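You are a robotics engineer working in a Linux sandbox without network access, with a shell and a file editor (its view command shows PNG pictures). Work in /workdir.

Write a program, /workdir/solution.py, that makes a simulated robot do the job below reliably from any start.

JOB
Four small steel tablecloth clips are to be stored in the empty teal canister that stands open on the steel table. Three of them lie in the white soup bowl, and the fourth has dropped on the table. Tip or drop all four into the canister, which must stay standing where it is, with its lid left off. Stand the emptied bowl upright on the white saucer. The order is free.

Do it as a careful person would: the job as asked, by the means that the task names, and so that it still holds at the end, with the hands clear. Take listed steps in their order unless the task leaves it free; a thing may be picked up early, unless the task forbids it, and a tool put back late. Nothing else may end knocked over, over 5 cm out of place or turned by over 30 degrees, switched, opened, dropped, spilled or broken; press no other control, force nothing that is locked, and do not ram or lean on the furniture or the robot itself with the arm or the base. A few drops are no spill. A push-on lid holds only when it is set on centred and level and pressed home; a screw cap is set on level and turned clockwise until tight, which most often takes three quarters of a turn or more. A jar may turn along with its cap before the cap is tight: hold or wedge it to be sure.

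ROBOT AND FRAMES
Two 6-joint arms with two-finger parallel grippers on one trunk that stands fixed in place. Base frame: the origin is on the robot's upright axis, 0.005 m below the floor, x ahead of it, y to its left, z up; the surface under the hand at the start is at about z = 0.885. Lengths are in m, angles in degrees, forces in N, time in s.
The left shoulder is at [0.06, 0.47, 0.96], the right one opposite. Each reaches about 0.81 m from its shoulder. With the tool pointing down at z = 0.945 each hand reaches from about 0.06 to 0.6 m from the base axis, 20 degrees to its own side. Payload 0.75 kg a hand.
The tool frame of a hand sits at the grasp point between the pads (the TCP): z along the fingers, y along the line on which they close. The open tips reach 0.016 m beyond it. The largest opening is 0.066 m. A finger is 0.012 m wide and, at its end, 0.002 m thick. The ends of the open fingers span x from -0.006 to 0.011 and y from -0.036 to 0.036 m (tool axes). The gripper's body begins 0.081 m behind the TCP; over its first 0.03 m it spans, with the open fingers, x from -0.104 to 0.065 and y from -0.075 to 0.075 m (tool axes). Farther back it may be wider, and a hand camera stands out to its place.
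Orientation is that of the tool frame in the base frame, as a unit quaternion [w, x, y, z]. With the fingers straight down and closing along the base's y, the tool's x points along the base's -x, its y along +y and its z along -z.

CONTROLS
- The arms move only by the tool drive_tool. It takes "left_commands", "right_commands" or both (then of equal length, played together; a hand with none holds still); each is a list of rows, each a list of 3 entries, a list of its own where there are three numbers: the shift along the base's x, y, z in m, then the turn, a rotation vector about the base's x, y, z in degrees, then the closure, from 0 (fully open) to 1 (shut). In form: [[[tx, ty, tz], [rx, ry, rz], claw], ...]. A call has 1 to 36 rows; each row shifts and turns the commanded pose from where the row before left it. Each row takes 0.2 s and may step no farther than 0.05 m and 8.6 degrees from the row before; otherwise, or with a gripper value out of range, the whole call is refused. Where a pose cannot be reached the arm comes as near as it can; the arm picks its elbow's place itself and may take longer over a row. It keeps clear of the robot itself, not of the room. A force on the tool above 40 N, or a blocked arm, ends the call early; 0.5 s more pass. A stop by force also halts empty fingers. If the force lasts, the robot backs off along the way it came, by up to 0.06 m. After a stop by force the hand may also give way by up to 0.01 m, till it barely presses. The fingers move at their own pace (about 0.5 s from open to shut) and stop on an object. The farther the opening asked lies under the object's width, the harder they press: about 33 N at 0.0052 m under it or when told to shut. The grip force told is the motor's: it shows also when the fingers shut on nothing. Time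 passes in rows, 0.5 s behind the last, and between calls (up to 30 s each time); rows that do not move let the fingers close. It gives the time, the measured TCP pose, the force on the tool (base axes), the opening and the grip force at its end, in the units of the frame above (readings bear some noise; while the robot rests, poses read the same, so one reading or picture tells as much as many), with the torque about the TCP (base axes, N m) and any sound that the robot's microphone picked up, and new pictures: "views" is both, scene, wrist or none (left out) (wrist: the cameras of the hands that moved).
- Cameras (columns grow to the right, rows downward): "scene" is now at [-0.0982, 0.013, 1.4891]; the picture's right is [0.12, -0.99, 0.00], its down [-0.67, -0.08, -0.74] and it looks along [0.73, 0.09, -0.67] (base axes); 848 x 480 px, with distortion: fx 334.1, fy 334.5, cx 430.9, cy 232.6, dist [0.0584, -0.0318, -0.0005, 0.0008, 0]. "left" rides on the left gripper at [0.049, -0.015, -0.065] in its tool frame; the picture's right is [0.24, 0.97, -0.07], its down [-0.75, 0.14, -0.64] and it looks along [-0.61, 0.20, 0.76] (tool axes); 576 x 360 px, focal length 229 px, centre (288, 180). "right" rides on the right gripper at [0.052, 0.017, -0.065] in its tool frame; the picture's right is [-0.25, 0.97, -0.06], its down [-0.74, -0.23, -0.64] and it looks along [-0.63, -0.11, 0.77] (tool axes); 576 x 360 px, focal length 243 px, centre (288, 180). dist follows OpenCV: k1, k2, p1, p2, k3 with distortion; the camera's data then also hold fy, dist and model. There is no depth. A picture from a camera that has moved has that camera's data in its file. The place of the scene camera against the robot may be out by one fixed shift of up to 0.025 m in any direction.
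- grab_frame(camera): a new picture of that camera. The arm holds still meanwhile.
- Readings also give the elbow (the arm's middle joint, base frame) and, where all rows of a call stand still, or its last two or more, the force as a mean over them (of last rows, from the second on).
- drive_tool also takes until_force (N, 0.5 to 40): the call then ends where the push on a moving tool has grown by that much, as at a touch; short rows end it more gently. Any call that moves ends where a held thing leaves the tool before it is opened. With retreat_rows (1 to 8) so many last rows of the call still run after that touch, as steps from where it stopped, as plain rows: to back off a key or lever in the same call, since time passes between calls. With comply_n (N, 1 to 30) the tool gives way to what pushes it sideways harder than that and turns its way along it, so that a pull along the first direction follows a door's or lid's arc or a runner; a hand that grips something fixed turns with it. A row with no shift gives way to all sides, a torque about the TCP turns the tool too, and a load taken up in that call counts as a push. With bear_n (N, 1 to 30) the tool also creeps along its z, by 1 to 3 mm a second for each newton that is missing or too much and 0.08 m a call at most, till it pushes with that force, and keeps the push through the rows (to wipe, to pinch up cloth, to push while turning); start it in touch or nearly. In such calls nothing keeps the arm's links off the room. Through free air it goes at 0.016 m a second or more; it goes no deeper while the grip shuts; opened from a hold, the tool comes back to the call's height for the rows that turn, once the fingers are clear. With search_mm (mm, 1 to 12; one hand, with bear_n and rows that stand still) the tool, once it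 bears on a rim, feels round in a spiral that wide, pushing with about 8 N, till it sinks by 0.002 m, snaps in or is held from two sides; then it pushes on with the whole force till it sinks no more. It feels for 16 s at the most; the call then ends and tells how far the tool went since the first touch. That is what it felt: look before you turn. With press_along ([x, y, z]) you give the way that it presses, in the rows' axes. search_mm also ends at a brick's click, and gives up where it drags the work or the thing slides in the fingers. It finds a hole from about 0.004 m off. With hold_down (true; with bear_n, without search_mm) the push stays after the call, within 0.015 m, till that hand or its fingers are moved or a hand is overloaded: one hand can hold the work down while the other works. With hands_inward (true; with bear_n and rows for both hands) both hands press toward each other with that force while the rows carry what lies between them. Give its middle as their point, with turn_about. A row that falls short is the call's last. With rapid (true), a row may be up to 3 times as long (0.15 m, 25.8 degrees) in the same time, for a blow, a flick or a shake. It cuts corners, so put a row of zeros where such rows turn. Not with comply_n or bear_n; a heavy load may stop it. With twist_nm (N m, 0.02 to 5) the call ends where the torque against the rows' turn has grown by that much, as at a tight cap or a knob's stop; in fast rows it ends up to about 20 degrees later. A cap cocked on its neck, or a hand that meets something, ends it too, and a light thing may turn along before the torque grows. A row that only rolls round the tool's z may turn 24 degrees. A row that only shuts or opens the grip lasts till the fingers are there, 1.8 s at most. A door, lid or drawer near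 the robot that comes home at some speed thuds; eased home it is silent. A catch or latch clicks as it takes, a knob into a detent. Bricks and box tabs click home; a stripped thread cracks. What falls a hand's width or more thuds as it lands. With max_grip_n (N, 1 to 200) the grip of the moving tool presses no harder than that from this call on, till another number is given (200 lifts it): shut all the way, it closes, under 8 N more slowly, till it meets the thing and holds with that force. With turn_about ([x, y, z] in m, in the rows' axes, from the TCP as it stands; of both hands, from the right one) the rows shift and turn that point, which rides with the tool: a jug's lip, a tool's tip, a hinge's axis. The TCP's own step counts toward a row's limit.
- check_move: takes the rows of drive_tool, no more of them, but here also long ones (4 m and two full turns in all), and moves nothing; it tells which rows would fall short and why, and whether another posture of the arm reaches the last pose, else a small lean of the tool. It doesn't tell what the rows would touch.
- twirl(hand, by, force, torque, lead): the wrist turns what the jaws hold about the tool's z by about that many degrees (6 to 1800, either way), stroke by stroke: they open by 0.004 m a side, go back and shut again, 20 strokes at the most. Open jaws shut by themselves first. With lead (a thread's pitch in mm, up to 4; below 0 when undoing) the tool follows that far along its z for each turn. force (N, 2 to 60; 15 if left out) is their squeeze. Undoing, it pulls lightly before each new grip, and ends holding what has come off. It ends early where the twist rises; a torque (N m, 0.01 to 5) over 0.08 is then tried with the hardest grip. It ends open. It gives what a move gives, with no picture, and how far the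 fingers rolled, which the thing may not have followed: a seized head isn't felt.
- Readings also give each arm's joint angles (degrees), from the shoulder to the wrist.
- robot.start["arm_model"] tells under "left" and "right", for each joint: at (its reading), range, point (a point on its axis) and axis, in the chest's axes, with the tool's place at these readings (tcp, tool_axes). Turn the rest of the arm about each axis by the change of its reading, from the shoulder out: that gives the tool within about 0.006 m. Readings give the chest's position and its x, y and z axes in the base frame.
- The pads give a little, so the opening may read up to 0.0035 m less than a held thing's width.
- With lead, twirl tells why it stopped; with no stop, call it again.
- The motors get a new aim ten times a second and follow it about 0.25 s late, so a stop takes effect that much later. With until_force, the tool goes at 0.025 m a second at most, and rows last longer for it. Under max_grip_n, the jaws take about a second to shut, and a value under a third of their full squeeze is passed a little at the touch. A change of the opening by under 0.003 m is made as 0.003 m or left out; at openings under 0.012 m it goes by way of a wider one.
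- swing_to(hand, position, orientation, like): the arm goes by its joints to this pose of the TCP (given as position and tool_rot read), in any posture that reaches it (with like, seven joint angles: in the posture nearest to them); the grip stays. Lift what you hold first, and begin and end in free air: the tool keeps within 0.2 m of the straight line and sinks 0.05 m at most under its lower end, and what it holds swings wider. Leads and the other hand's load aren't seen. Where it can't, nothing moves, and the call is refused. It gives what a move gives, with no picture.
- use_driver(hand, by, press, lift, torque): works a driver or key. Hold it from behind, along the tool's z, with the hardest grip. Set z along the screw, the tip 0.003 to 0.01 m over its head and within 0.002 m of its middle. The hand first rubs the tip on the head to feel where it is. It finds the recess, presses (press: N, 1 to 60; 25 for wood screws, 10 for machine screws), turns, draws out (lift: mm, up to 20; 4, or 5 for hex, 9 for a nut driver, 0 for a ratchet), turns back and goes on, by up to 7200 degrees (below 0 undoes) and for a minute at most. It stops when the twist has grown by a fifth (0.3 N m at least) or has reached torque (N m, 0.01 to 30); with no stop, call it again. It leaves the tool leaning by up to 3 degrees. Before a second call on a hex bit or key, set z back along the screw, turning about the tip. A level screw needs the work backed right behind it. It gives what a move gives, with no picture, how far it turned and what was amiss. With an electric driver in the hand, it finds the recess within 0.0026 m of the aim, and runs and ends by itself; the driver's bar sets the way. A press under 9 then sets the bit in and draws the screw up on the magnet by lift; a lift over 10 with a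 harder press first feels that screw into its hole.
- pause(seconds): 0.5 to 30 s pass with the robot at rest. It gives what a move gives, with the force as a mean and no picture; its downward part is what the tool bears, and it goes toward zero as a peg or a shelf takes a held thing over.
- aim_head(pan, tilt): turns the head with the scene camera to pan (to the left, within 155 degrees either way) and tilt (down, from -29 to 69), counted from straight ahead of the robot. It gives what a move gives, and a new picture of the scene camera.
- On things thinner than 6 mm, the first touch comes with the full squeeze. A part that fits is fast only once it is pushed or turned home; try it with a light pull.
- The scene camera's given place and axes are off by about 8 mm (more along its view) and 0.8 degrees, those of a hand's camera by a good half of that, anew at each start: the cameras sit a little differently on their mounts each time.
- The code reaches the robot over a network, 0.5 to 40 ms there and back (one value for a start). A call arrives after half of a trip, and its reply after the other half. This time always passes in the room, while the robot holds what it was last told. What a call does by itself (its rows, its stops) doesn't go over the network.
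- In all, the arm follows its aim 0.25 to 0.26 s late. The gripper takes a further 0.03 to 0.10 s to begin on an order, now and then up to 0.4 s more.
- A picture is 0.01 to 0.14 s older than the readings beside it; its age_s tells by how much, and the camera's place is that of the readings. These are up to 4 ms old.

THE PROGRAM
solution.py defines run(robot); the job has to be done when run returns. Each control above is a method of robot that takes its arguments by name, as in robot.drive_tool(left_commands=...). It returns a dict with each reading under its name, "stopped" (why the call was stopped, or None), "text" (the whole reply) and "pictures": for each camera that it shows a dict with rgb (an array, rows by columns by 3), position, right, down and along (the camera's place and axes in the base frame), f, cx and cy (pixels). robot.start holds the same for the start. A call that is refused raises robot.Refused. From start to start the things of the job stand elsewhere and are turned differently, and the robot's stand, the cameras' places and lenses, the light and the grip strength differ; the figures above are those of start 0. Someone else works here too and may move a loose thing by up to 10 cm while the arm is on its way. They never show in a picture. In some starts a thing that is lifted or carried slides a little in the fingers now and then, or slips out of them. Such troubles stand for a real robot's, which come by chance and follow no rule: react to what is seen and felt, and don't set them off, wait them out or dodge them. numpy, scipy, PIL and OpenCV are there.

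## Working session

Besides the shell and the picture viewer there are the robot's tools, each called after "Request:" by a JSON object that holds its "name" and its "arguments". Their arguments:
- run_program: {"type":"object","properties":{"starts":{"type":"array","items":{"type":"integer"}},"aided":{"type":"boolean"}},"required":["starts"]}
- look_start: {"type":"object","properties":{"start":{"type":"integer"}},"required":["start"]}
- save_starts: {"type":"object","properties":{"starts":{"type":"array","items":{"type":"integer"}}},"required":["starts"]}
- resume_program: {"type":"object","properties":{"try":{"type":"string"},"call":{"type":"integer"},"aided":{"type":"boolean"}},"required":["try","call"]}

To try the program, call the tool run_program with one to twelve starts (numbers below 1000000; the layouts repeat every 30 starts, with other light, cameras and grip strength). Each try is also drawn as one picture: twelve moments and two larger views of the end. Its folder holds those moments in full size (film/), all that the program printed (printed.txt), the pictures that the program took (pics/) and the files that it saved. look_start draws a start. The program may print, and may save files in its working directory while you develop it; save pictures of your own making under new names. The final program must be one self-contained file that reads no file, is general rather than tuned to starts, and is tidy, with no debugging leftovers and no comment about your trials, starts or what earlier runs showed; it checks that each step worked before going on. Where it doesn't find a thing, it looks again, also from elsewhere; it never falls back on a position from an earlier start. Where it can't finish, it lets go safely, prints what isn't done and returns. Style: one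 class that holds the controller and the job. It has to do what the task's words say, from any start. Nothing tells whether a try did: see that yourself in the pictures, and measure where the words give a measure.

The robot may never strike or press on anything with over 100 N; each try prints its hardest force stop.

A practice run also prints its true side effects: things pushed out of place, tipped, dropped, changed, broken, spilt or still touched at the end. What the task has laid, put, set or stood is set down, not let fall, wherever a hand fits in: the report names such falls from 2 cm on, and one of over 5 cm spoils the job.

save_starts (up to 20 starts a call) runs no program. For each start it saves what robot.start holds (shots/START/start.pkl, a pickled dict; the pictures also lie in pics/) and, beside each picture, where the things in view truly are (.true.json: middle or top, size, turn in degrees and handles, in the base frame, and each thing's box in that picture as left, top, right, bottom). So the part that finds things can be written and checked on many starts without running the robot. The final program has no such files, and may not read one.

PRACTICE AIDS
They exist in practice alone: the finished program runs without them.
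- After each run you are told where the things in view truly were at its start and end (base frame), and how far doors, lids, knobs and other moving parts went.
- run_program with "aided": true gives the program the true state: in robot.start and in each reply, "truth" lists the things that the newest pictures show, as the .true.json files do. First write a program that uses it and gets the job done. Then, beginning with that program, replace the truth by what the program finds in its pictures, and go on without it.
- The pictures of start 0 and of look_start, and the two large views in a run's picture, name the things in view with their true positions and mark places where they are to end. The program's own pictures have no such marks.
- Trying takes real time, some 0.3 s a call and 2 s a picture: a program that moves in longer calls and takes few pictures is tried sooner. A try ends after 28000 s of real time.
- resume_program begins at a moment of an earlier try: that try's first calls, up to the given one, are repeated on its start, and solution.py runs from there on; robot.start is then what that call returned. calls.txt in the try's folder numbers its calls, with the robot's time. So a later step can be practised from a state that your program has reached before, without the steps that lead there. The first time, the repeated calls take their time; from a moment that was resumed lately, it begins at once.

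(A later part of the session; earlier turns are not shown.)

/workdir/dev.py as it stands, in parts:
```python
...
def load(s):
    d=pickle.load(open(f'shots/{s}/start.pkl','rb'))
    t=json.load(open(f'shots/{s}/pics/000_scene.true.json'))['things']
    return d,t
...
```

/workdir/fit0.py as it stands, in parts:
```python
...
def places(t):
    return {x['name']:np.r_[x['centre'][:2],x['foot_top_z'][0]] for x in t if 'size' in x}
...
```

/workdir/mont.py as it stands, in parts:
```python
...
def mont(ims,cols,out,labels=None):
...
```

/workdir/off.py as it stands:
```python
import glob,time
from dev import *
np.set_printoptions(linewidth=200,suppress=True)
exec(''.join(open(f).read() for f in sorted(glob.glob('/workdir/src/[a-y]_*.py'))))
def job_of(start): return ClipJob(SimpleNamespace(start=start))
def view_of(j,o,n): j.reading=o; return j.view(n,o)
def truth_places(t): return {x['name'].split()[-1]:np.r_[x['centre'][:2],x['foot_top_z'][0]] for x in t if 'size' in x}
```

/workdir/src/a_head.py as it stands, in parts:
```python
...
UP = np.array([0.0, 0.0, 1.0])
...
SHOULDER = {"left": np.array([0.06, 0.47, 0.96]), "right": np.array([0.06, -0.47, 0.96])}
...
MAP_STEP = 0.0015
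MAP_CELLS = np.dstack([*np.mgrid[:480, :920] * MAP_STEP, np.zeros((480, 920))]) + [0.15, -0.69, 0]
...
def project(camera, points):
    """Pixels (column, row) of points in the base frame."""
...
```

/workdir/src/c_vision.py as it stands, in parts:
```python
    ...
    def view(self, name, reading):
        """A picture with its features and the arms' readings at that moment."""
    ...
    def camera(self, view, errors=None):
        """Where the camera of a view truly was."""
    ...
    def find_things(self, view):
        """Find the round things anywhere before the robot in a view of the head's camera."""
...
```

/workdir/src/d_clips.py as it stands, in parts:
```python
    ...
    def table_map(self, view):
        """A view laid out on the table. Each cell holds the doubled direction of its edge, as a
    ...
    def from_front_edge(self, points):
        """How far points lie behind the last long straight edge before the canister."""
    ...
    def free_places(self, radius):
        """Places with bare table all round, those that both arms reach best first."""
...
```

```bash
cd /workdir && cat src/e_looking.py
```

```text
    # ---------------------------------------------------------------- looking about

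    def viewpoints(self, hand, target, near, far, room=0.05):
        """Postures in which a hand's camera has a point in view, and the camera's places."""
        mount = self.mounts[hand]
        yaw, lean, roll, right, down, distance = self.rng.uniform(
            [-180, 0, -180, -0.5, -0.45, near], [180, 80, 180, 0.5, -0.1, far], (8000, 6)).T
        axes = turn(2, yaw) @ turn(1, 180 - lean) @ turn(2, roll)
        rays = np.c_[right, down, np.ones(len(yaw))] @ mount.axes.T
        eyes = target - apply(axes, rays) * (distance / np.linalg.norm(rays, axis=1))[:, None]
        joints = inverse(hand, eyes - axes @ mount.position, axes)
        keep = np.flatnonzero((freedom(joints) > 3) & (np.abs(joints[:, 3]) < 110))[:700]
        keep = keep[self.clearance(hand, joints[keep], OPEN) > room]
        return joints[keep], eyes[keep]

    def in_sight(self, hand, joints, points):
        """Which points a hand's camera would see from each posture."""
        mount, (tcp, axes) = self.mounts[hand], forward(hand, joints)
        eyes = (tcp + axes @ mount.position)[:, None]
        pixels = project(SimpleNamespace(position=eyes, axes=axes @ mount.axes, lens=mount.lens), points)
        seen = sample(np.float32(self.finger_mask(hand, self.gap(hand))), pixels) == 0
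        canister = self.places["canister"]
        for height in canister[2] + np.linspace(0.02, HEIGHT["canister"], 5):
            share = (height - points[:, 2]) / (eyes - points)[..., 2]
            crossing = points + share[..., None] * (eyes - points)
            seen &= (share < 0.01) | (span(crossing - canister) > RADIUS["canister"])
        return seen

    def look_from(self, hand, joints):
        self.travel(hand, joints)
        return self.look(hand)[0]

    def rims(self):
        return np.vstack([foot + ring(RADIUS[name], HEIGHT[name], 8) for name, foot in self.places.items()])

    def survey(self, hand):
        """Views of the round things from postures that differ as much as possible."""
        target = self.places["canister"] + 0.08 * UP
        joints, eyes = self.viewpoints(hand, target, 0.22, 0.5, room=0.07)
        high = forward(hand, joints)[0][:, 2] > self.table + HEIGHT["canister"] + 0.07
        joints, eyes = joints[high], eyes[high]
        if len(joints) < 6:
            return []
        sight = self.in_sight(hand, joints, self.rims())
        worth = sight.mean(1) * sight[:, :8].mean(1) ** 2 / np.linalg.norm(eyes - target, axis=1) ** 0.5
        scaled = joints / [30, 30, 30, 45, 35, 70]
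        chosen = [worth.argmax()]
        while len(chosen) < 6:
            chosen.append(np.argmax(worth * cdist(scaled, scaled[chosen]).min(1)))
        views = [self.look_from(hand, posture) for posture in sorted(joints[chosen], key=lambda q: q[5])]
        self.travel(hand, REST)
        return views

    def get_bearings(self):
        """Find the round things and calibrate the arms and cameras on them."""
        self.hands = []
        self.park()
        for pan, tilt in ((0, 45), (25, 40), (-25, 40)):
            self.reading = self.robot.aim_head(pan=pan, tilt=tilt)
            self.reading = self.robot.pause(seconds=0.5)
            views = self.look("scene")
            self.find_things(views[0])
            if "canister" in self.places and len(self.places) > 1:
                break
        if "canister" not in self.places:
            raise RuntimeError("the canister is not to be seen")
        for hand in SHOULDER:
            views += self.survey(hand)
        agreement = self.calibrate(views)
        if self.follow(list(self.places), self.look("scene")) > 0.006 or agreement["scene"] < 0.7:
            raise RuntimeError("the pictures do not agree; something may have been moved")
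        self.hands = [hand for hand in SHOULDER if agreement.get(hand, 0) > 0.65]
        for name in set(PROFILE) - set(self.places):
            found = self.find(name, views[1::3], self.places["canister"], 0.45)
            if found.support < 0.7:
                self.hands = []
                raise RuntimeError(f"the {name} is not to be seen")
            self.places[name] = found.foot
        if not self.hands:
            raise RuntimeError("neither hand's camera agrees with the head's")

    def on_saucer(self):
        return len(self.places) == len(PROFILE) and span(self.places["bowl"] - self.places["saucer"]) < 0.018

    def note_place(self, name, foot):
        self.places[name] = np.append(foot[:2], self.table)
        if name == "bowl" and self.on_saucer():
            self.places[name][2] += SAUCER_WELL

    def follow(self, names, views, within=0.132):
        """Bring the places of these things up to date. Gives the farthest that one has moved."""
        moved = 0
        for name in names:
            place = self.places[name]
            found = there = self.find(name, views, place, 0.012)
            if there.agreeing < max(6, 0.75 * there.in_view):
                found = max(there, self.find(name, views, place, within), key=lambda fit: fit.support)
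            if found.support > (0.6 if span(found.foot - place) < 0.02 else 0.75):
                moved = max(moved, span(found.foot - place))
                self.note_place(name, found.foot)
            elif there.in_view > 30:
                raise RuntimeError(f"the {name} is no longer where it stood")
        return moved

    def take_stock(self):
        """With the arms out of the way, see where everything stands now."""
        self.park()
        views = self.look("scene")
        self.follow(list(PROFILE), views, within=0.3)
        self.overview = self.table_map(views[0])

    def watch(self, hand, paths):
        """Post the other hand where its camera overlooks the work, out of the way of these paths."""
        other = OTHER[hand]
        if other not in self.hands:
            return
        points = np.vstack([self.rims(), self.places["canister"] + ring(0.1, 0.22, 8)])
        joints, eyes = self.viewpoints(other, points.mean(0), 0.33, 0.65, room=0.09)
        working = self.balls(hand, np.vstack(paths), OPEN)[0][:, ::3].reshape(-1, 3)
        idle = self.balls(other, joints, OPEN)[0][:, ::3]
        apart = cdist(idle.reshape(-1, 3), working).min(1).reshape(idle.shape[:2]).min(1)
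        keep = apart > 0.22
        if keep.any():
            rays = eyes[keep] - points.mean(0)
            worth = (self.in_sight(other, joints[keep], points).mean(1) - 0.5 * np.linalg.norm(rays, axis=1)
                     + np.minimum(rays[:, 2], 0.33))
            self.travel(other, joints[keep][worth.argmax()])

    def overlook(self, hand):
        """Views of the work from the head and the hand that is not at work."""
        return self.look("scene", *({OTHER[hand]} & set(self.hands)))

    def close_ups(self, target, radius, slant, count):
        """Views of a patch, each from another side and with about this slant from the vertical."""
        options = []
        for hand in self.hands:
            joints, eyes = self.viewpoints(hand, target, 0.15, 0.3, room=0.035)
            if len(joints):
                rays = eyes - target
                sight = self.in_sight(hand, joints, target + np.vstack([ring(radius, 0, 12), ring(radius / 2, 0, 8)]))
                cost = (np.abs(np.degrees(np.arctan2(span(rays), rays[:, 2])) - slant) / 40 - 4 * sight.mean(1)
                        + 4 * np.linalg.norm(rays, axis=1))
                options.append((hand, joints, rays / np.linalg.norm(rays, axis=1)[:, None], cost))
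        if not options:
            raise RuntimeError("no hand can look at that place")
        hand, joints, rays, cost = min(options, key=lambda option: option[3].min() - len(option[3]) / 3000)
        views = []
        for _ in range(count):
            best = np.argmin(cost + np.abs(joints - self.joints(hand)).max(1) / 300)
            views.append(self.look_from(hand, joints[best]))
            cost = cost + 2 * np.maximum(0, 0.6 - np.linalg.norm(rays - rays[best], axis=1))
        return views

    def inspect_bowl(self):
        """Look into the bowl. Gives the spots on its floor that clips cover, from its middle."""
        view, = self.close_ups(self.places["bowl"] + 0.04 * UP, 0.075, 0, 1)
        if self.follow(["bowl"], [view] + self.look("scene")) > 0.02:
            raise RuntimeError("the bowl has been moved")
        camera, foot = self.camera(view), self.places["bowl"]
        steps = np.arange(-0.07, 0.07, 0.001)
        cells = grid(steps, steps, [0.02]).reshape(len(steps), -1, 3)
        grey = np.float32(view.picture["rgb"]).mean(-1) / 255
        grey[self.hidden(view, ["canister"])] = np.nan
        shade = np.log(sample(grey, project(camera, foot + cells)) + 0.05)
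        rays = camera.position - foot - cells
        at_rim = cells + rays * (HEIGHT["bowl"] - cells[..., 2:]) / rays[..., 2:]
        inside = (span(at_rim) < RADIUS["bowl"] - 0.008) & (span(cells) < 0.062) & np.isfinite(shade)
        if inside[span(cells) < 0.045].mean() < 0.55:
            raise RuntimeError("too little of the bowl's inside is in view")
        shade = np.where(inside, shade, -9).astype(np.float32)
        darker = cv2.morphologyEx(shade, cv2.MORPH_BLACKHAT, cv2.getStructuringElement(cv2.MORPH_ELLIPSE, (13, 13)))
        return cells[inside & (darker > 0.3)]

    def search_table(self):
        """What looks like clips on the table, the clearest first, from views of all three cameras."""
        canister, eye = self.places["canister"], self.overview.eye
        points = grid(np.arange(0.2, 0.75, 0.04), canister[1] + np.arange(-0.44, 0.45, 0.04), [self.table])
        behind = span(points + (eye - points) * 0.1 / (eye[2] - self.table) - canister) < 0.1
        need = (1 + 3 * behind) / (1 + (span(points - canister) / 0.3) ** 4)
        maps = [self.overview]
        for hand in self.hands:
            joints, eyes = self.viewpoints(hand, canister + [0.05, 0, 0], 0.3, 0.55, room=0.07)
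            if not len(joints):
                continue
            rays = eyes[:, None] - points
            sight = self.in_sight(hand, joints, points) * (span(rays) < 1.5 * rays[..., 2])
            sight = sight / (1 + (np.linalg.norm(rays, axis=-1) / 0.45) ** 2)
            for _ in range(2):
                best = np.argmax(sight @ need * (1 - np.abs(joints - self.joints(hand)).max(1) / 600))
                maps.append(self.table_map(self.look_from(hand, joints[best])))
                need = need * (1 - sight[best]) ** 2
                sight[np.linalg.norm(eyes - eyes[best], axis=1) < 0.1] *= 0.3
            self.travel(hand, REST)
        spots = self.busy_spots(maps)
        spots = spots[(span(spots - canister) < 0.55) & (self.from_front_edge(spots) > 0)]
        clips = sorted((self.fit_clip(maps, spot) for spot in spots[:12]), key=lambda clip: -clip.score)
        return [clip for clip in clips if clip.score > CLIP_HINT]
```

```bash
cd /workdir && cat src/f_job.py
```

```text
    # ---------------------------------------------------------------- the bowl

    @staticmethod
    def bowl_in_hand(hand, foot, axes):
        """A hold on the bowl, given its foot and axes in the tool's frame."""
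        skin = np.vstack([ring(radius, height, 10) for radius, height in PROFILE["bowl"]])
        return SimpleNamespace(name="bowl", hand=hand, foot=foot, axes=axes, skin=foot + skin @ axes.T,
                               middle=foot + 0.025 * axes[:, 2])

    def wall_hold(self, hand, lean):
        """The fingers astride the wall on the bowl's x axis, leaning along it with the camera below."""
        tool = turn(1, GRIP_FLARE) @ turn(2, 90 * np.sign(lean)) @ turn(1, 180 - abs(lean))
        return self.bowl_in_hand(hand, -GRIP_POINT @ tool, tool.T)

    @staticmethod
    def posture(held, feet, axes):
        """Joint angles that bring the held bowl to these poses."""
        tool = axes @ held.axes.T
        return inverse(held.hand, feet - tool @ held.foot, tool)

    def plan_standing(self, held, foot, clips=(), tilts=(0,)):
        """The best path that lowers the bowl to a place, and its rating. The fingers keep away
        from the clips, if there are any."""
        yaw, tilt = grid(np.arange(0, 360, 7.5), tilts).T
        sideways = turn(2, heading(foot - SHOULDER[held.hand])) @ [0, -1, 0]
        axes = twist(np.outer(tilt, sideways)) @ turn(2, yaw)
        feet = foot + [0.075 * upward(held.hand, foot, 0.4), 0.025 * UP, 0 * UP]
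        paths = self.posture(held, feet, axes[:, None])
        rating = self.ease(held.hand, paths, WALL_OPENING, held.middle[None]) / (1 + tilt / 2)
        rating /= 1 + np.abs(paths[:, 0] - self.joints(held.hand)).max(1) / 600
        if len(clips):
            crowd = np.exp(-(cdist(0.055 * axes[:, :2, 0], clips[:, :2]) / 0.022) ** 2).sum(1)
            rating /= 1 + crowd / 120
        return paths[rating.argmax()], rating.max()

    def pour_path(self, held, bearing, lip, angles, extra=0.0):
        """Joint angles that tip the bowl toward a bearing over its rim's point at the angle lip."""
        bearing, lip = np.asarray(bearing)[..., None], np.asarray(lip)[..., None]
        rise = HEIGHT["canister"] + extra + np.interp(angles, *LIP_RISE)
        spout = self.places["canister"] - LIP_BACK * turn(2, bearing)[..., 0] + np.outer(rise, UP)
        tipped = turn(2, bearing) @ turn(1, angles)
        return self.posture(held, spout - tipped @ [RADIUS["bowl"], 0, HEIGHT["bowl"]], tipped @ turn(2, -lip))

    def plan_pour(self, held, start):
        """The best bearing and lip for an arm that comes from a posture, and their rating."""
        bearing, lip = grid(np.arange(0, 360, 10), np.arange(135, 226, 15)).T
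        paths = self.pour_path(held, bearing, lip, np.linspace(0, POUR_END, 10))
        rating = self.ease(held.hand, paths, 0.006, np.zeros((0, 3)))
        rating /= 1 + ((lip - 180) / 70) ** 2 + np.abs(paths[:, 0] - start).max(1) / 300
        return bearing[rating.argmax()], lip[rating.argmax()], rating.max()

    def plan_placing(self, held):
        return self.plan_standing(held, self.places["saucer"] + SAUCER_WELL * UP, tilts=(0, 4, 8))

    def plan_bowl(self, clips):
        """Choose a hold that serves for taking, tipping and standing the bowl."""
        options = []
        for hand in self.hands:
            for lean in (-46, -38, -30, -20, 20, 30, 38, 46):
                held = self.wall_hold(hand, lean)
                taking, taking_rating = self.plan_standing(held, self.places["bowl"], clips, tilts=(0, 6))
                if taking_rating <= 0:
                    continue
                placing, placing_rating = self.plan_placing(held)
                plans = [(taking, taking_rating), (placing, placing_rating)]
                if len(clips):
                    bearing, lip, rating = self.plan_pour(held, taking[0])
                    plans.append((self.pour_path(held, bearing, lip, np.linspace(0, POUR_END, 10)), rating))
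                worth = np.prod([max(rating, 0.01) for _, rating in plans]) * (1 - abs(lean) / 200)
                options.append((worth, held, [path for path, rating in plans if rating > 0]))
        if not options:
            raise RuntimeError("no arm can take the bowl")
        return max(options, key=lambda option: option[0])[1:]

    def take_bowl(self, clips):
        held, paths = self.plan_bowl(clips)
        hand, grasp = held.hand, paths[0][-1]
        self.watch(hand, paths)
        tcp, axes = forward(hand, grasp)
        hover, near = inverse(hand, tcp - np.outer([0.075, 0.04], axes[:, 2]), axes)
        self.grip(hand, WALL_OPENING)
        self.travel(hand, hover)
        if self.follow(["bowl", "canister"], self.overlook(hand)) > 0.006:
            raise RuntimeError("something has been moved")
        self.glide(hand, near, 0.008)
        self.settle(hand, near)
        self.glide(hand, grasp, 0.006)
        self.settle(hand, grasp)
        self.grip(hand, 0)
        if not LEAST_GAP["bowl"] < self.gap(hand) < 0.012:
            raise RuntimeError("the fingers did not close on the bowl's wall")
        self.held = held
        self.glide(hand, paths[0][1], 0.005)
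        self.glide(hand, paths[0][0], 0.01)

    def check_hold(self, views):
        """Measure how the bowl lies in the fingers. Gives how far that is from what was thought."""
        held = self.held
        tcp, tool = self.tool(held.hand)

        def in_tool(values):
            turned = twist(values[..., 3:])
            return values[..., :3] + turned @ held.foot, turned @ held.axes

        def pose_of(values):
            foot, axes = in_tool(values)
            return tcp + foot @ tool.T, tool @ axes

        trials = grid([0], [0], [-0.006, 0, 0.006, 0.012], [-8, 0, 8], np.arange(-30, 31, 6), [-8, 0, 8])
        found = self.fit("bowl", views, pose_of, trials, np.array([0.005, 0.003, 0.006, 7, 14, 7]), 0.004)
        if found.support < 0.5:
            return 0
        self.held = self.bowl_in_hand(held.hand, (found.foot - tcp) @ tool, tool.T @ found.axes)
        return np.linalg.norm(self.held.skin - held.skin, axis=1).max()

    def pour(self):
        hand = self.held.hand
        for _ in range(3):
            bearing, lip, rating = self.plan_pour(self.held, self.joints(hand))
            if rating <= 0:
                return self.hand_over()
            self.travel(hand, self.pour_path(self.held, bearing, lip, [0], 0.015)[0])
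            views = self.overlook(hand)
            if max(self.check_hold(views), self.follow(["canister"], views)) < 0.025:
                break
        stages = [0, 25, 50, 65, 80, 95, 115, POUR_END]
        for start, end in zip(stages, stages[1:]):
            path = self.pour_path(self.held, bearing, lip, np.arange(start, end + 1, 2.5))
            self.settle(hand, path[0], 0.006)
            self.drive(hand, path)
            if end == 50 and self.follow(["canister"], self.overlook(hand)) > 0.015:
                raise RuntimeError("the canister has been moved")
        self.drive(hand, [path[-1]] * 4)
        self.drive(hand, self.pour_path(self.held, bearing, lip, np.arange(POUR_END, -1, -5), 0.02))
        self.bowl_full = None

    def stand_bowl(self):
        hand = self.held.hand
        for _ in range(3):
            path, rating = self.plan_placing(self.held)
            if rating <= 0:
                return self.hand_over()
            self.travel(hand, path[0])
            views = self.overlook(hand)
            if max(self.check_hold(views), self.follow(["saucer"], views)) < 0.015:
                break
        self.set_down(self.plan_placing(self.held)[0])

    def set_down(self, path):
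        """Lower the held thing along a path till something bears it, let go and draw back."""
        hand = self.held.hand
        self.travel(hand, path[0])
        self.glide(hand, path[1], 0.008)
        self.settle(hand, path[1], 0.006)
        self.glide(hand, path[2], 0.003)
        goal, axes = forward(hand, path[2])
        for _ in range(5):
            before = self.tool(hand)[0][2]
            self.glide(hand, inverse(hand, np.append(goal[:2], before - 0.007), axes), 0.003)
            if before - self.tool(hand)[0][2] < 0.003:
                break
        tcp, axes = self.tool(hand)
        if abs(tcp[2] - goal[2]) > 0.02:
            raise RuntimeError(f"the {self.held.name} does not come to rest at the right height")
        self.forget_hold()
        self.loads[hand] = None
        for _ in range(2):
            self.grip(hand, self.gap(hand) + 0.011)
        self.glide(hand, inverse(hand, tcp - 0.075 * axes[:, 2], axes), 0.007)

    def hand_over(self):
        """Set the held thing down where either hand can take it afresh."""
        for place in self.free_places(0.075 if self.holds("bowl") else 0.05)[:90:3]:
            path, rating = self.plan_standing(self.held, place)
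            if rating > 0.5:
                return self.set_down(path)
        raise RuntimeError(f"there is no free place for the {self.held.name}")

    # ---------------------------------------------------------------- loose clips

    def plan_drop(self, hand, middle):
        """The best path that brings a held clip's middle over the canister, and its rating."""
        mouth = self.places["canister"] + HEIGHT["canister"] * UP
        lean, roll = grid(np.arange(0, 71, 10), np.arange(-90, 91, 30)).T
        axes = turn(2, heading(mouth - SHOULDER[hand])) @ turn(1, 180 - lean) @ turn(2, roll)
        heights = np.c_[np.full(len(lean), 0.07), 0.005 + 0.03 * np.sin(np.radians(lean))]
        paths = inverse(hand, (mouth - axes @ middle)[:, None] + heights[..., None] * UP, axes[:, None])
        rating = self.ease(hand, paths, CLIP_OPENING) / (1 + (lean / 50) ** 2 * (1 + np.abs(roll) / 45) + np.abs(roll) / 900)
        return paths[rating.argmax()], rating.max()

    def plan_pinch(self, clip, hands):
        """Hand, path and opening for taking a clip: a lying one by a strip, a standing one across."""
        if clip.face < 2:
            outward = turn(2, CLIP_OUTWARD)[..., 0]
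            points = clip.foot + clip.size * CLIP_PINCHES @ clip.axes.T
            across, opening = heading(outward @ clip.axes.T), CLIP_OPENING
        else:
            points, across, opening = clip.foot[None], heading(clip.axes[:, 2])[None], CLIP_OPENING + CLIP_WIDTH
        strip, flip, lean, cant = grid(range(len(points)), [-90, 90], np.arange(-40, 41, 10), [-16, -8, 0, 8, 16]).T
        strip = strip.astype(int)
        axes = turn(2, across[strip] + flip) @ turn(0, cant) @ turn(1, 180 - lean)
        tips = points[strip] + np.outer(0.002 + 0.003 * np.abs(lean) / 40 + 0.003 * np.abs(cant) / 16, UP)
        tcps = (tips - axes @ FINGERTIP)[:, None] + np.outer([0.075, 0.022, 0], UP)
        tcps[:, 0] -= 0.022 * axes[..., 0]
        options = []
        for hand in hands:
            paths = inverse(hand, tcps, axes[:, None])
            rating = self.ease(hand, paths, opening) / (1 + (lean / 40) ** 2 + (cant / 12) ** 2
                                                        + np.abs(paths[:, 0] - self.joints(hand)).max(1) / 300)
            dropping = max(self.plan_drop(hand, FINGERTIP)[1], 0.005)
            if rating.max() > 0:
                options.append((rating.max() * dropping ** 0.5, hand, paths[rating.argmax()], opening))
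        if not options:
            raise RuntimeError("a clip lies where no hand can take it to the canister")
        return max(options, key=lambda option: option[0])[1:]

    def confirm_clip(self, hint):
        """The clip at a place as seen from close by, or None if there is none."""
        maps = [self.table_map(view) for view in self.close_ups(hint.middle, 0.05, 28, 2)]
        clip = self.fit_clip(maps, hint.foot)
        if clip.score > CLIP_SCORE:
            return clip
        self.no_clips.append(hint.foot)
        self.park()
        return None

    def take_clip(self, clip):
        hand, path, opening = self.plan_pinch(clip, self.hands)
        self.travel(OTHER[hand], REST)
        self.grip(hand, opening)
        views = [self.look_from(hand, path[0])] + self.look("scene")
        steps = np.arange(-0.002, 0.0021, 0.001)
        still = self.match_clip([self.table_map(view) for view in views], clip.foot + grid(steps, steps, [0]),
                                [clip.face], [clip.yaw], [clip.size])
        if still.score < CLIP_HINT or self.follow(["canister"], views) > 0.01:
            raise RuntimeError("something has been moved")
        self.glide(hand, path[1], 0.008)
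        self.settle(hand, path[1], 0.002)
        self.glide(hand, path[2], 0.004)
        self.settle(hand, path[2], 0.002)
        self.grip(hand, 0)
        if self.gap(hand) < LEAST_GAP["clip"]:
            raise RuntimeError("the fingers missed the clip")
        tcp, axes = self.tool(hand)
        skin = (clip.middle + clip.size * CLIP_CORNERS @ clip.axes.T - tcp) @ axes
        self.held = SimpleNamespace(name="clip", hand=hand, foot=(clip.foot - tcp) @ axes, axes=axes.T,
                                    skin=skin, middle=skin.mean(0))
        self.glide(hand, path[1], 0.005)
        self.lift(hand, HEIGHT["canister"] + 0.07)

    def drop_clip(self):
        hand = self.held.hand
        for _ in range(3):
            path, rating = self.plan_drop(hand, self.held.middle)
            if rating <= 0:
                return self.hand_over()
            self.travel(hand, path[0])
            if self.follow(["canister"], self.look("scene", hand)) < 0.004:
                break
        self.glide(hand, path[1], 0.01)
        self.settle(hand, path[1], 0.004)
        self.held, thuds = None, self.thuds
        self.grip(hand, self.gap(hand) + CLIP_OPENING)
        if self.thuds == thuds:
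            self.grip(hand, 0.01)
            self.grip(hand, 0.036)
        self.glide(hand, path[0], 0.01)
        self.dropped += 1

    # ---------------------------------------------------------------- the job

    def let_go(self):
        """Set down what is held, and bring the hands up from the table."""
        if self.held:
            self.hand_over()
        for hand in SHOULDER:
            if self.opening[hand] == 0:
                self.grip(hand, min(OPEN, self.gap(hand) + 0.02))
            self.lift(hand, 0.13)

    def next_step(self):
        """Do what is due. Tells whether nothing was left to do."""
        if not self.hands:
            self.get_bearings()
        elif self.holds("clip"):
            self.drop_clip()
        elif self.holds("bowl") and self.bowl_full:
            self.pour()
        elif self.holds("bowl"):
            self.stand_bowl()
        else:
            self.take_stock()
            return not (self.see_to_bowl() or self.see_to_table())
        return False

    def see_to_bowl(self):
        """Take the bowl unless it stands empty on the saucer. Tells whether it was taken."""
        if self.bowl_full is False and self.on_saucer():
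            return False
        clips = self.inspect_bowl()
        self.bowl_full = len(clips) > CLIP_AREA
        self.park()
        if self.bowl_full or not self.on_saucer():
            self.take_bowl(clips if self.bowl_full else ())
        return self.holds("bowl")

    def see_to_table(self):
        """Take a clip from the table. Tells whether there was one."""
        for hint in self.search_table():
            doubts = sum(span(hint.foot - place) < 0.025 for place in self.no_clips)
            clip = doubts < (1 if self.dropped else 2) and self.confirm_clip(hint)
            if clip:
                self.take_clip(clip)
                return True
        if not self.dropped:
            raise RuntimeError("the clip on the table is not to be seen")
        return False

    def run(self):
        failures = in_a_row = 0
        for _ in range(45):
            try:
                if in_a_row and (not self.held or in_a_row > 2):
                    self.let_go()
                if failures > 12:
                    break
                if self.next_step():
                    print("All clips are in the canister, and the bowl stands on the saucer.")
                    return
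                in_a_row = 0
            except (RuntimeError, self.robot.Refused) as trouble:
                print("Trying again:", trouble)
                failures, in_a_row = failures + 1, in_a_row + 1
        self.give_up()

    def give_up(self):
        try:
            self.let_go()
            self.park()
        except (RuntimeError, self.robot.Refused) as trouble:
            print("The hands are not clear:", trouble)
        if self.bowl_full is not False:
            print("Not done: the bowl has not been seen empty.")
        if not self.on_saucer():
            print("Not done: the bowl does not stand on the saucer.")
        print("Not done: a clip may still lie outside the canister.")


def run(robot):
    ClipJob(robot).run()
```

```bash
cd /workdir && cat src/z_dev.py && cat rp.py && cat ed.py && cat t10.py && ls && ls runs && nproc
```

```text
import pickle, time, traceback, copy
class Spy:
    def __init__(s, robot):
        s.r = robot; s.start = robot.start; s.Refused = robot.Refused; s.log = [dict(robot.start)]; s.job = None
        s.out = open('trace.txt', 'w')
    def say(s, *a):
        print('[%d]' % (len(s.log) - 1), *a, file=s.out, flush=True)
    def __getattr__(s, name):
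        def call(**k):
            o = getattr(s.r, name)(**k); j = s.job
            e = dict(o); e['call'] = name; e['args'] = k
            e['stack'] = [f.name for f in traceback.extract_stack() if hasattr(ClipJob, f.name)]
            e['state'] = copy.deepcopy({a: getattr(j, a) for a in ('errors', 'hands', 'table', 'places', 'held', 'opening', 'trend', 'loads', 'bowl_full', 'dropped')})
            s.log.append(e)
            odd = [l for l in o['text'].split('\n') if l.startswith('heard') or 'reach' in l]
            if o.get('stopped') or odd: s.say('   !', o.get('stopped'), odd)
            return o
        return call
def brief(x):
    if isinstance(x, np.ndarray): return str(np.round(x, 3).tolist()) if x.size < 8 else 'arr%s' % (x.shape,)
    if isinstance(x, (float, np.floating)): return '%.4f' % x
    if isinstance(x, SimpleNamespace):
        return x.name if hasattr(x, 'picture') else '<' + ' '.join(k + '=' + brief(v) for k, v in vars(x).items() if k in ('hand', 'foot', 'support', 'in_view', 'score', 'face', 'yaw')) + '>'
    if isinstance(x, (list, tuple)): return '[' + ','.join(map(brief, x)) + ']'
    if isinstance(x, dict): return '{' + ','.join(k + ':' + brief(v) for k, v in x.items()) + '}'
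    return str(x)
def run(robot):
    spy = Spy(robot); job = spy.job = ClipJob(spy)
    def wrap(name):
        f = getattr(job, name)
        def g(*a, **k):
            t = time.process_time()
            if name in loud: spy.say('>', name)
            try: r = f(*a, **k)
            except Exception as e:
                spy.say('  X', name, repr(e)); raise
            if name == 'drive':
                if len(a[1]): spy.say('    drive', spy.log[-1]['stack'][-3], a[0], 'err', np.round((job.tool(a[0])[0] - forward(a[0], a[1][-1])[0]) * 1000, 1), np.round(job.joints(a[0]) - a[1][-1], 1), 'h %.3f' % (job.tool(a[0])[0][2] - job.table), 'gap', job.gap(a[0]), 'F %.0f' % np.linalg.norm(job.reading[a[0] + '_ft_force']))
            elif name == 'fit':
                if job.hands: spy.say('   fit', a[0], brief(a[1]), brief(r))
            elif name == 'grip': spy.say('   grip', a, job.gap(a[0]), job.reading[a[0] + '_grasp_force'])
            elif name == 'fit_clip':
                if r.score > .15: spy.say('   clip', brief(r))
            elif name not in loud: spy.say('  ', name, brief(r), '%.1fs' % (time.process_time() - t))
            return r
        setattr(job, name, g)
    loud = 'get_bearings take_bowl pour stand_bowl take_clip drop_clip let_go give_up hand_over confirm_clip'.split()
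    for n in loud + 'drive fit grip calibrate follow check_hold inspect_bowl search_table fit_clip plan_bowl plan_pinch'.split(): wrap(n)
    try: job.run()
    except Exception: spy.say(traceback.format_exc()); print(traceback.format_exc()[-700:])
    finally: pickle.dump(spy.log, open('log.pkl', 'wb'))
from off import *
import pickle,sys,copy,warnings
warnings.simplefilter('ignore')
def logof(r): return pickle.load(open(glob.glob(f'runs/{r}/log.pkl')[0],'rb'))
def at(log,i):
    j=job_of(log[0]);j.__dict__.update(copy.deepcopy(log[i]['state']));j.reading=log[i];return j
def vw(j,log,i):
    r=j.reading;k=i
    while log[k].get('call')=='grab_frame':k-=1
    j.reading=log[k];v=j.view(log[i]['args']['camera'],log[i]);j.reading=r;return v
def frames(log,a,b): return [i for i in range(a,b+1) if log[i].get('call')=='grab_frame']
def crop(j,v,p3,half=.06,n=200):
    cam=j.camera(v);im=v.picture['rgb'][...,::-1].copy();p=project(cam,p3);r=half*cam.lens['f']/np.linalg.norm(cam.position-p3);z=n/2/r
    M=np.array([[z,0,n/2-z*p[0]],[0,z,n/2-z*p[1]]]);im=cv2.warpAffine(im,M,(n,n),flags=cv2.INTER_CUBIC)
    return im,lambda P:(project(cam,P)*z+M[:,2]).round().astype(np.int32)
def drawclip(j,v,c):
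    im,pr=crop(j,v,c.middle)
    for s in(-1,1): cv2.polylines(im,[pr(c.middle+c.size*(CLIP_CORNERS+s*CLIP_WIDTH/2*UP)@c.axes.T)],False,(0,0,255),1)
    return im
def showmap(m,p=None,r=40,n=200):
    e=m.edges;hsv=np.uint8(np.dstack([np.angle(e)%(2*np.pi)/np.pi*90,0*e.real+255,np.abs(e)*255]));im=cv2.cvtColor(hsv,cv2.COLOR_HSV2BGR);im[m.worth==0]=70
    if p is None: return im[::-1,::-1].copy()
    a,b=((p-MAP_CELLS[0,0])[:2]/MAP_STEP).astype(int)
    return cv2.resize(np.pad(im,((r,r),(r,r),(0,0)))[a:a+2*r,b:b+2*r][::-1,::-1],(n,n),interpolation=cv2.INTER_NEAREST)
def rect(j,v,p,half=.06,n=200):
    g=np.linspace(half,-half,n);P=grid(p[0]+g,p[1]+g,[j.table+.0065]).reshape(n,n,3)
    return cv2.remap(v.picture['rgb'][...,::-1].copy(),project(j.camera(v),P).astype(np.float32),None,cv2.INTER_CUBIC)
import re
def sub(f,a,b,n=1):
    s=open('/workdir/src/'+f).read();assert s.count(a)>=1,(f,a);assert n==0 or s.count(a)==n,(s.count(a),a)
    open('/workdir/src/'+f,'w').write(s.replace(a,b))
def method(f,name,new):
    s=open('/workdir/src/'+f).read()
    m=re.search(r'(    @staticmethod\n)?    def '+name+r'\(.*?\n(?=\n    (def |@|# -)|\n\ndef |\n?\Z)',s,re.S);assert m,name
    open('/workdir/src/'+f,'w').write(s[:m.start()]+new+s[m.end()+(not new):])
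from off import *
import sys
def fake(j,h,q):
    j.reading=dict(j.reading);j.reading[h+'_joint angles']=np.insert(q*SENSE[h],2,0)
def setup(s):
    d,t=load(s);j=job_of(d);T=truth_places(t);j.places={n:T[n] for n in PROFILE};j.table=T['canister'][2];j.hands=list(SHOULDER)
    for h in SHOULDER: fake(j,h,REST)
    t+=[x for h in SHOULDER for x in json.load(open(f'shots/{s}/pics/000_{h}.true.json'))['things']]
    c=([x for x in t if 'clip' in x['name'] and span(x['centre']-T['bowl'])>.1]+[dict(centre=T['canister']+[.1,.06,.006],yaw=30)])[0]
    ax=turn(2,c['yaw']);mid=c['centre']+ax@[-.0105,-.0054,0]
    clip=SimpleNamespace(foot=np.r_[mid[:2],j.table],middle=mid,axes=ax,face=0,size=1)
    return j,clip
if __name__=='__main__':
  for s in range(30):
    j,clip=setup(s);t0=time.time()
    try:
        held,paths=j.plan_bowl(np.zeros((1,3)))
        r=[j.plan_standing(held,j.places['bowl'],tilts=(0,6))[1],j.plan_placing(held)[1],*j.plan_pour(held,paths[0][0])]
        tilt=np.degrees(np.arccos(min(1,(forward(held.hand,paths[1][-1])[1]@held.axes)[2,2])))
        print(s,held.hand,'lean',np.degrees(np.arcsin(held.axes[2,1])).round(),np.round(r,2),'tilt',tilt.round(),'free',[int(freedom(p).min()) for p in paths],round(time.time()-t0,1),end=' | ')
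    except RuntimeError as e: print(s,e,end=' | ')
    try:
        h,p,_=j.plan_pinch(clip,j.hands);dp,dr=j.plan_drop(h,FINGERTIP)
        ax=forward(h,p[-1])[1]
        print(h,'lean',np.degrees(np.arcsin(ax[2,:2])).round(),j.ease(h,p[None],.022).round(2),'drop',np.degrees(np.arccos(-forward(h,dp[-1])[1][2,2]*.99999)).round(),round(dr,2))
    except RuntimeError as e: print(e)
__pycache__
build.sh
cal.pkl
cal2.pkl
cal3.pkl
dev.py
ed.py
exp1.py
fit0.py
fit1.py
fit2.py
fit3.py
kin.py
mont.py
off.py
pics
plan0.py
rp.py
runs
shots
solution.py
src
start0
t1.py
t10.py
t11.py
t12.py
t2.py
t3.py
t4.py
t5.py
t6.py
t7.py
t8.py
t9.py
tab.py
v
003_start0
004_start11
004_start3
004_start8
005_start0
005_start5
2
```

```bash
cd /workdir && cat off.py && cat t12.py && timeout 500 python3 t10.py 2>&1 | tail -32
```

```text
import glob,time
from dev import *
np.set_printoptions(linewidth=200,suppress=True)
exec(''.join(open(f).read() for f in sorted(glob.glob('/workdir/src/[a-y]_*.py'))))
def job_of(start): return ClipJob(SimpleNamespace(start=start))
def view_of(j,o,n): j.reading=o; return j.view(n,o)
def truth_places(t): return {x['name'].split()[-1]:np.r_[x['centre'][:2],x['foot_top_z'][0]] for x in t if 'size' in x}
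from rp import *
ims=[]
for r,i in(('005_start5',115),('005_start0',109)):
    log=logof(r);j=at(log,i);v=vw(j,log,i);m=j.table_map(v)
    ims+=[cv2.remap(v.picture['rgb'][...,::-1].copy(),project(j.camera(v),MAP_CELLS+j.table*UP).astype(np.float32),None,cv2.INTER_CUBIC)[::-1,::-1],showmap(m)]
mont([cv2.resize(i,None,fx=.75,fy=.75,interpolation=cv2.INTER_AREA) for i in ims],2,'v/a.png')
0 right lean 30.0 [  0.92   0.92 160.   180.     0.92] tilt 0.0 free [33, 24, 26] 0.2 | left lean [0. 0.] [1.] drop 40.0 0.61
1 right lean 30.0 [  0.93   0.92 130.   180.     0.91] tilt 0.0 free [37, 24, 27] 0.1 | left lean [ 19. -16.] [1.] drop 60.0 0.03
2 right lean 30.0 [  0.93   0.92 140.   180.     0.97] tilt 0.0 free [31, 22, 27] 0.1 | left lean [ 0. -0.] [1.] drop 60.0 0.16
3 right lean 30.0 [  0.93   0.91 130.   180.     0.91] tilt 0.0 free [35, 25, 24] 0.1 | left lean [-0.  0.] [1.] drop 50.0 0.4
4 left lean -38.0 [  0.9    0.92 220.   180.     0.75] tilt 0.0 free [22, 25, 25] 0.1 | left lean [-0.  0.] [1.] drop 30.0 0.64
5 left lean 30.0 [  0.91   0.92  70.   180.     0.93] tilt 0.0 free [29, 25, 23] 0.1 | left lean [10.  0.] [0.85] drop 30.0 0.64
6 right lean 30.0 [  0.92   0.92 150.   180.     0.91] tilt 0.0 free [31, 23, 26] 0.2 | right lean [20. -8.] [0.72] drop 30.0 0.64
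7 right lean 30.0 [  0.92   0.91 130.   180.     0.86] tilt 0.0 free [36, 24, 21] 0.2 | left lean [-10.   0.] [1.] drop 50.0 0.37
8 right lean 30.0 [  0.93   0.92 150.   180.     0.93] tilt 0.0 free [38, 23, 28] 0.2 | left lean [-10.   0.] [1.] drop 30.0 0.64
9 left lean 30.0 [  0.92   0.83  80.   180.     0.94] tilt 0.0 free [26, 20, 26] 0.1 | left lean [-0.  0.] [1.] drop 30.0 0.64
10 right lean -38.0 [  0.89   0.91 340.   165.     0.38] tilt 0.0 free [33, 22, 10] 0.1 | left lean [20. -0.] [0.74] drop 30.0 0.64
11 right lean 30.0 [  0.93   0.91 140.   180.     0.91] tilt 0.0 free [34, 23, 26] 0.1 | left lean [-10.   0.] [1.] drop 40.0 0.53
12 left lean 30.0 [  0.91   0.92  60.   180.     0.94] tilt 0.0 free [29, 25, 24] 0.1 | left lean [-0.  0.] [1.] drop 30.0 0.64
13 right lean 30.0 [  0.93   0.91 150.   180.     0.94] tilt 0.0 free [34, 22, 26] 0.1 | left lean [-0.  0.] [1.] drop 30.0 0.64
14 right lean 30.0 [  0.92   0.92 140.   180.     0.91] tilt 0.0 free [32, 23, 23] 0.1 | left lean [-0.  0.] [1.] drop 30.0 0.64
15 right lean 38.0 [  0.92   0.9  130.   180.     0.85] tilt 0.0 free [32, 22, 21] 0.1 | left lean [-0.  0.] [1.] drop 40.0 0.58
16 left lean 30.0 [  0.93   0.92  90.   180.     0.95] tilt 0.0 free [30, 25, 26] 0.1 | left lean [-0.  0.] [1.] drop 30.0 0.64
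17 left lean 38.0 [  0.76   0.87  30.   180.     0.9 ] tilt 0.0 free [18, 24, 22] 0.1 | left lean [-0.  0.] [1.] drop 30.0 0.64
18 right lean -38.0 [  0.92   0.91 330.   180.     0.89] tilt 0.0 free [34, 22, 22] 0.1 | left lean [-0. -0.] [1.] drop 40.0 0.61
19 right lean 30.0 [  0.92   0.92 150.   180.     0.9 ] tilt 0.0 free [32, 23, 26] 0.1 | left lean [-0.  0.] [1.] drop 30.0 0.64
20 right lean 38.0 [  0.92   0.88 150.   195.     0.54] tilt 0.0 free [32, 25, 18] 0.1 | left lean [ 0. -0.] [1.] drop 30.0 0.64
21 right lean 30.0 [  0.92   0.92 140.   180.     0.89] tilt 0.0 free [33, 22, 23] 0.1 | left lean [-0.  0.] [1.] drop 30.0 0.64
22 right lean 38.0 [  0.92   0.9  140.   180.     0.94] tilt 0.0 free [33, 24, 29] 0.1 | left lean [10. -0.] [1.] drop 60.0 0.11
23 right lean 38.0 [  0.92   0.9  150.   195.     0.44] tilt 0.0 free [33, 22, 11] 0.1 | left lean [-0.  0.] [1.] drop 30.0 0.64
24 right lean 38.0 [  0.92   0.89 140.   180.     0.93] tilt 0.0 free [33, 21, 31] 0.1 | right lean [20.  0.] [1.] drop 30.0 0.64
25 right lean 38.0 [  0.92   0.9  150.   180.     0.9 ] tilt 0.0 free [33, 22, 24] 0.1 | left lean [-10.   0.] [1.] drop 30.0 0.64
26 right lean 38.0 [  0.92   0.9  140.   180.     0.9 ] tilt 0.0 free [33, 23, 23] 0.2 | left lean [-0. -0.] [1.] drop 30.0 0.64
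27 right lean 30.0 [  0.92   0.92 140.   180.     0.9 ] tilt 0.0 free [37, 22, 26] 0.1 | left lean [-0.  0.] [1.] drop 50.0 0.35
28 left lean -30.0 [  0.82   0.91 220.   180.     0.85] tilt 0.0 free [19, 24, 23] 0.1 | left lean [-0. -0.] [1.] drop 30.0 0.64
29 right lean 46.0 [  0.7    0.55 150.   180.     0.91] tilt 0.0 free [27, 13, 22] 0.1 | left lean [-0.  0.] [1.] drop 30.0 0.64
```

```bash
cd /workdir && cat > t13.py <<'E'
from rp import *
from t10 import setup
ims=[]
for s in range(0,30):
    d,t=load(s);j=job_of(d);T=truth_places(t);j.table=T['canister'][2];j.hands=list(SHOULDER)
    v=j.view('scene',d);j.find_things(v)
    j.overview=j.table_map(v)
    e=j.from_front_edge(np.array([[0,0,0],[0,.4,0.]]));fp=j.free_places(.075);fc=j.free_places(.05)
    print(s,(-e).round(3),j.places['canister'].round(2),len(fp),len(fc),fp[0].round(2) if fp else None)
    if s%3==0 or s in (1,22):
        im=cv2.remap(v.picture['rgb'][...,::-1].copy(),project(j.camera(v),MAP_CELLS+j.table*UP).astype(np.float32),None,cv2.INTER_CUBIC)
        im[np.abs(j.from_front_edge(MAP_CELLS))<.001]=(0,0,255)
        for P,c in((fc,(255,0,0)),(fp,(0,255,0))):
          for p in P:
            a,b=((p-MAP_CELLS[0,0])[:2]/MAP_STEP).astype(int);cv2.circle(im,(int(b),int(a)),2,c,-1)
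        ims.append(cv2.resize(im[::-1,::-1],None,fx=.5,fy=.5,interpolation=cv2.INTER_AREA))
mont(ims,3,'v/a.png')
E
timeout 550 python3 t13.py
```

```text
0 [0.231 0.22 ] [ 0.28 -0.1   0.88] 91 290 [0.4  0.03 0.88]
1 [0.261 0.266] [ 0.41 -0.13  0.89] 30 205 [0.35 0.04 0.89]
2 [0.299 0.252] [ 0.4  -0.14  0.88] 48 171 [0.45 0.07 0.88]
3 [0.225 0.201] [ 0.39 -0.05  0.88] 5 120 [0.41 0.13 0.88]
4 [0.227 0.247] [0.32 0.1  0.88] 199 426 [ 0.31 -0.08  0.88]
5 [0.225 0.212] [0.39 0.23 0.88] 178 564 [ 0.71 -0.14  0.88]
6 [0.257 0.285] [ 0.35 -0.13  0.89] 38 142 [0.35 0.04 0.89]
7 [0.243 0.273] [ 0.44 -0.04  0.88] 6 159 [0.46 0.15 0.88]
8 [0.257 0.279] [ 0.34 -0.03  0.88] 6 184 [0.35 0.16 0.88]
9 [0.269 0.302] [0.37 0.25 0.88] 139 433 [ 0.74 -0.09  0.88]
10 [0.279 0.257] [0.38 0.08 0.89] 8 163 [ 0.38 -0.1   0.89]
11 [0.234 0.205] [ 0.37 -0.06  0.88] 1 124 [ 0.86 -0.39  0.88]
12 [0.255 0.249] [0.4  0.19 0.88] 109 339 [0.34 0.35 0.88]
13 [0.243 0.245] [ 0.32 -0.03  0.87] 56 295 [0.33 0.15 0.87]
14 [0.239 0.277] [ 0.33 -0.04  0.88] 5 98 [0.45 0.1  0.88]
15 [0.285 0.245] [ 0.46 -0.02  0.87] 16 133 [ 0.4  -0.19  0.87]
16 [0.368 0.321] [0.41 0.34 0.89] 122 397 [ 0.5  -0.28  0.89]Traceback (most recent call last):
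  File "/workdir/t13.py", line 8, in <module>
    e=j.from_front_edge(np.array([[0,0,0],[0,.4,0.]]));fp=j.free_places(.075);fc=j.free_places(.05)
                                                          ~~~~~~~~~~~~~^^^^^^
  File "<string>", line 721, in free_places
KeyError: 'saucer'
```

View /workdir/v/a.png

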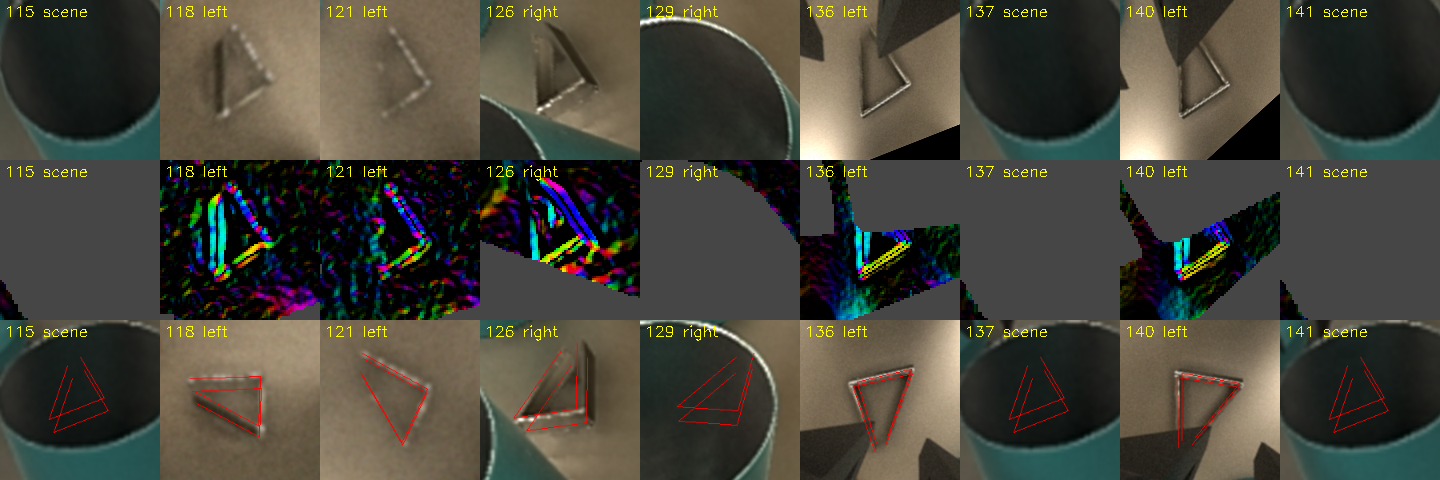

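```bash
cd /workdir && sed -i 's/j.find_things(v)$/j.places={n:T[n] for n in PROFILE}/' t13.py && timeout 550 python3 t13.py | tail -14
```

```text
16 [0.368 0.321] [0.42 0.34 0.89] 122 397 [ 0.5  -0.28  0.89]
17 [0.306 0.25 ] [0.43 0.12 0.88] 13 135 [0.47 0.29 0.88]
18 [0.288 0.243] [ 0.44 -0.02  0.88] 3 99 [ 0.4  -0.2   0.88]
19 [0.194 0.197] [0.3  0.02 0.87] 4 118 [ 0.28 -0.16  0.87]
20 [0.212 0.232] [0.37 0.08 0.87] 41 155 [ 0.29 -0.08  0.87]
21 [0.198 0.204] [0.35 0.   0.88] 2 90 [ 0.28 -0.16  0.88]
22 [0.297 0.251] [ 0.44 -0.11  0.88] 0 114 None
23 [0.263 0.293] [0.37 0.1  0.87] 6 118 [ 0.34 -0.08  0.87]
24 [0.288 0.246] [ 0.42 -0.08  0.88] 11 159 [0.47 0.09 0.88]
25 [0.239 0.219] [0.32 0.06 0.88] 165 373 [ 0.74 -0.31  0.88]
26 [0.24  0.218] [0.4  0.01 0.89] 12 169 [0.39 0.19 0.89]
27 [0.249 0.262] [ 0.42 -0.07  0.87] 4 124 [ 0.33 -0.22  0.87]
28 [0.269 0.222] [0.37 0.1  0.88] 133 321 [ 0.37 -0.08  0.88]
29 [0.231 0.191] [0.38 0.02 0.87] 48 213 [0.31 0.19 0.87]
```

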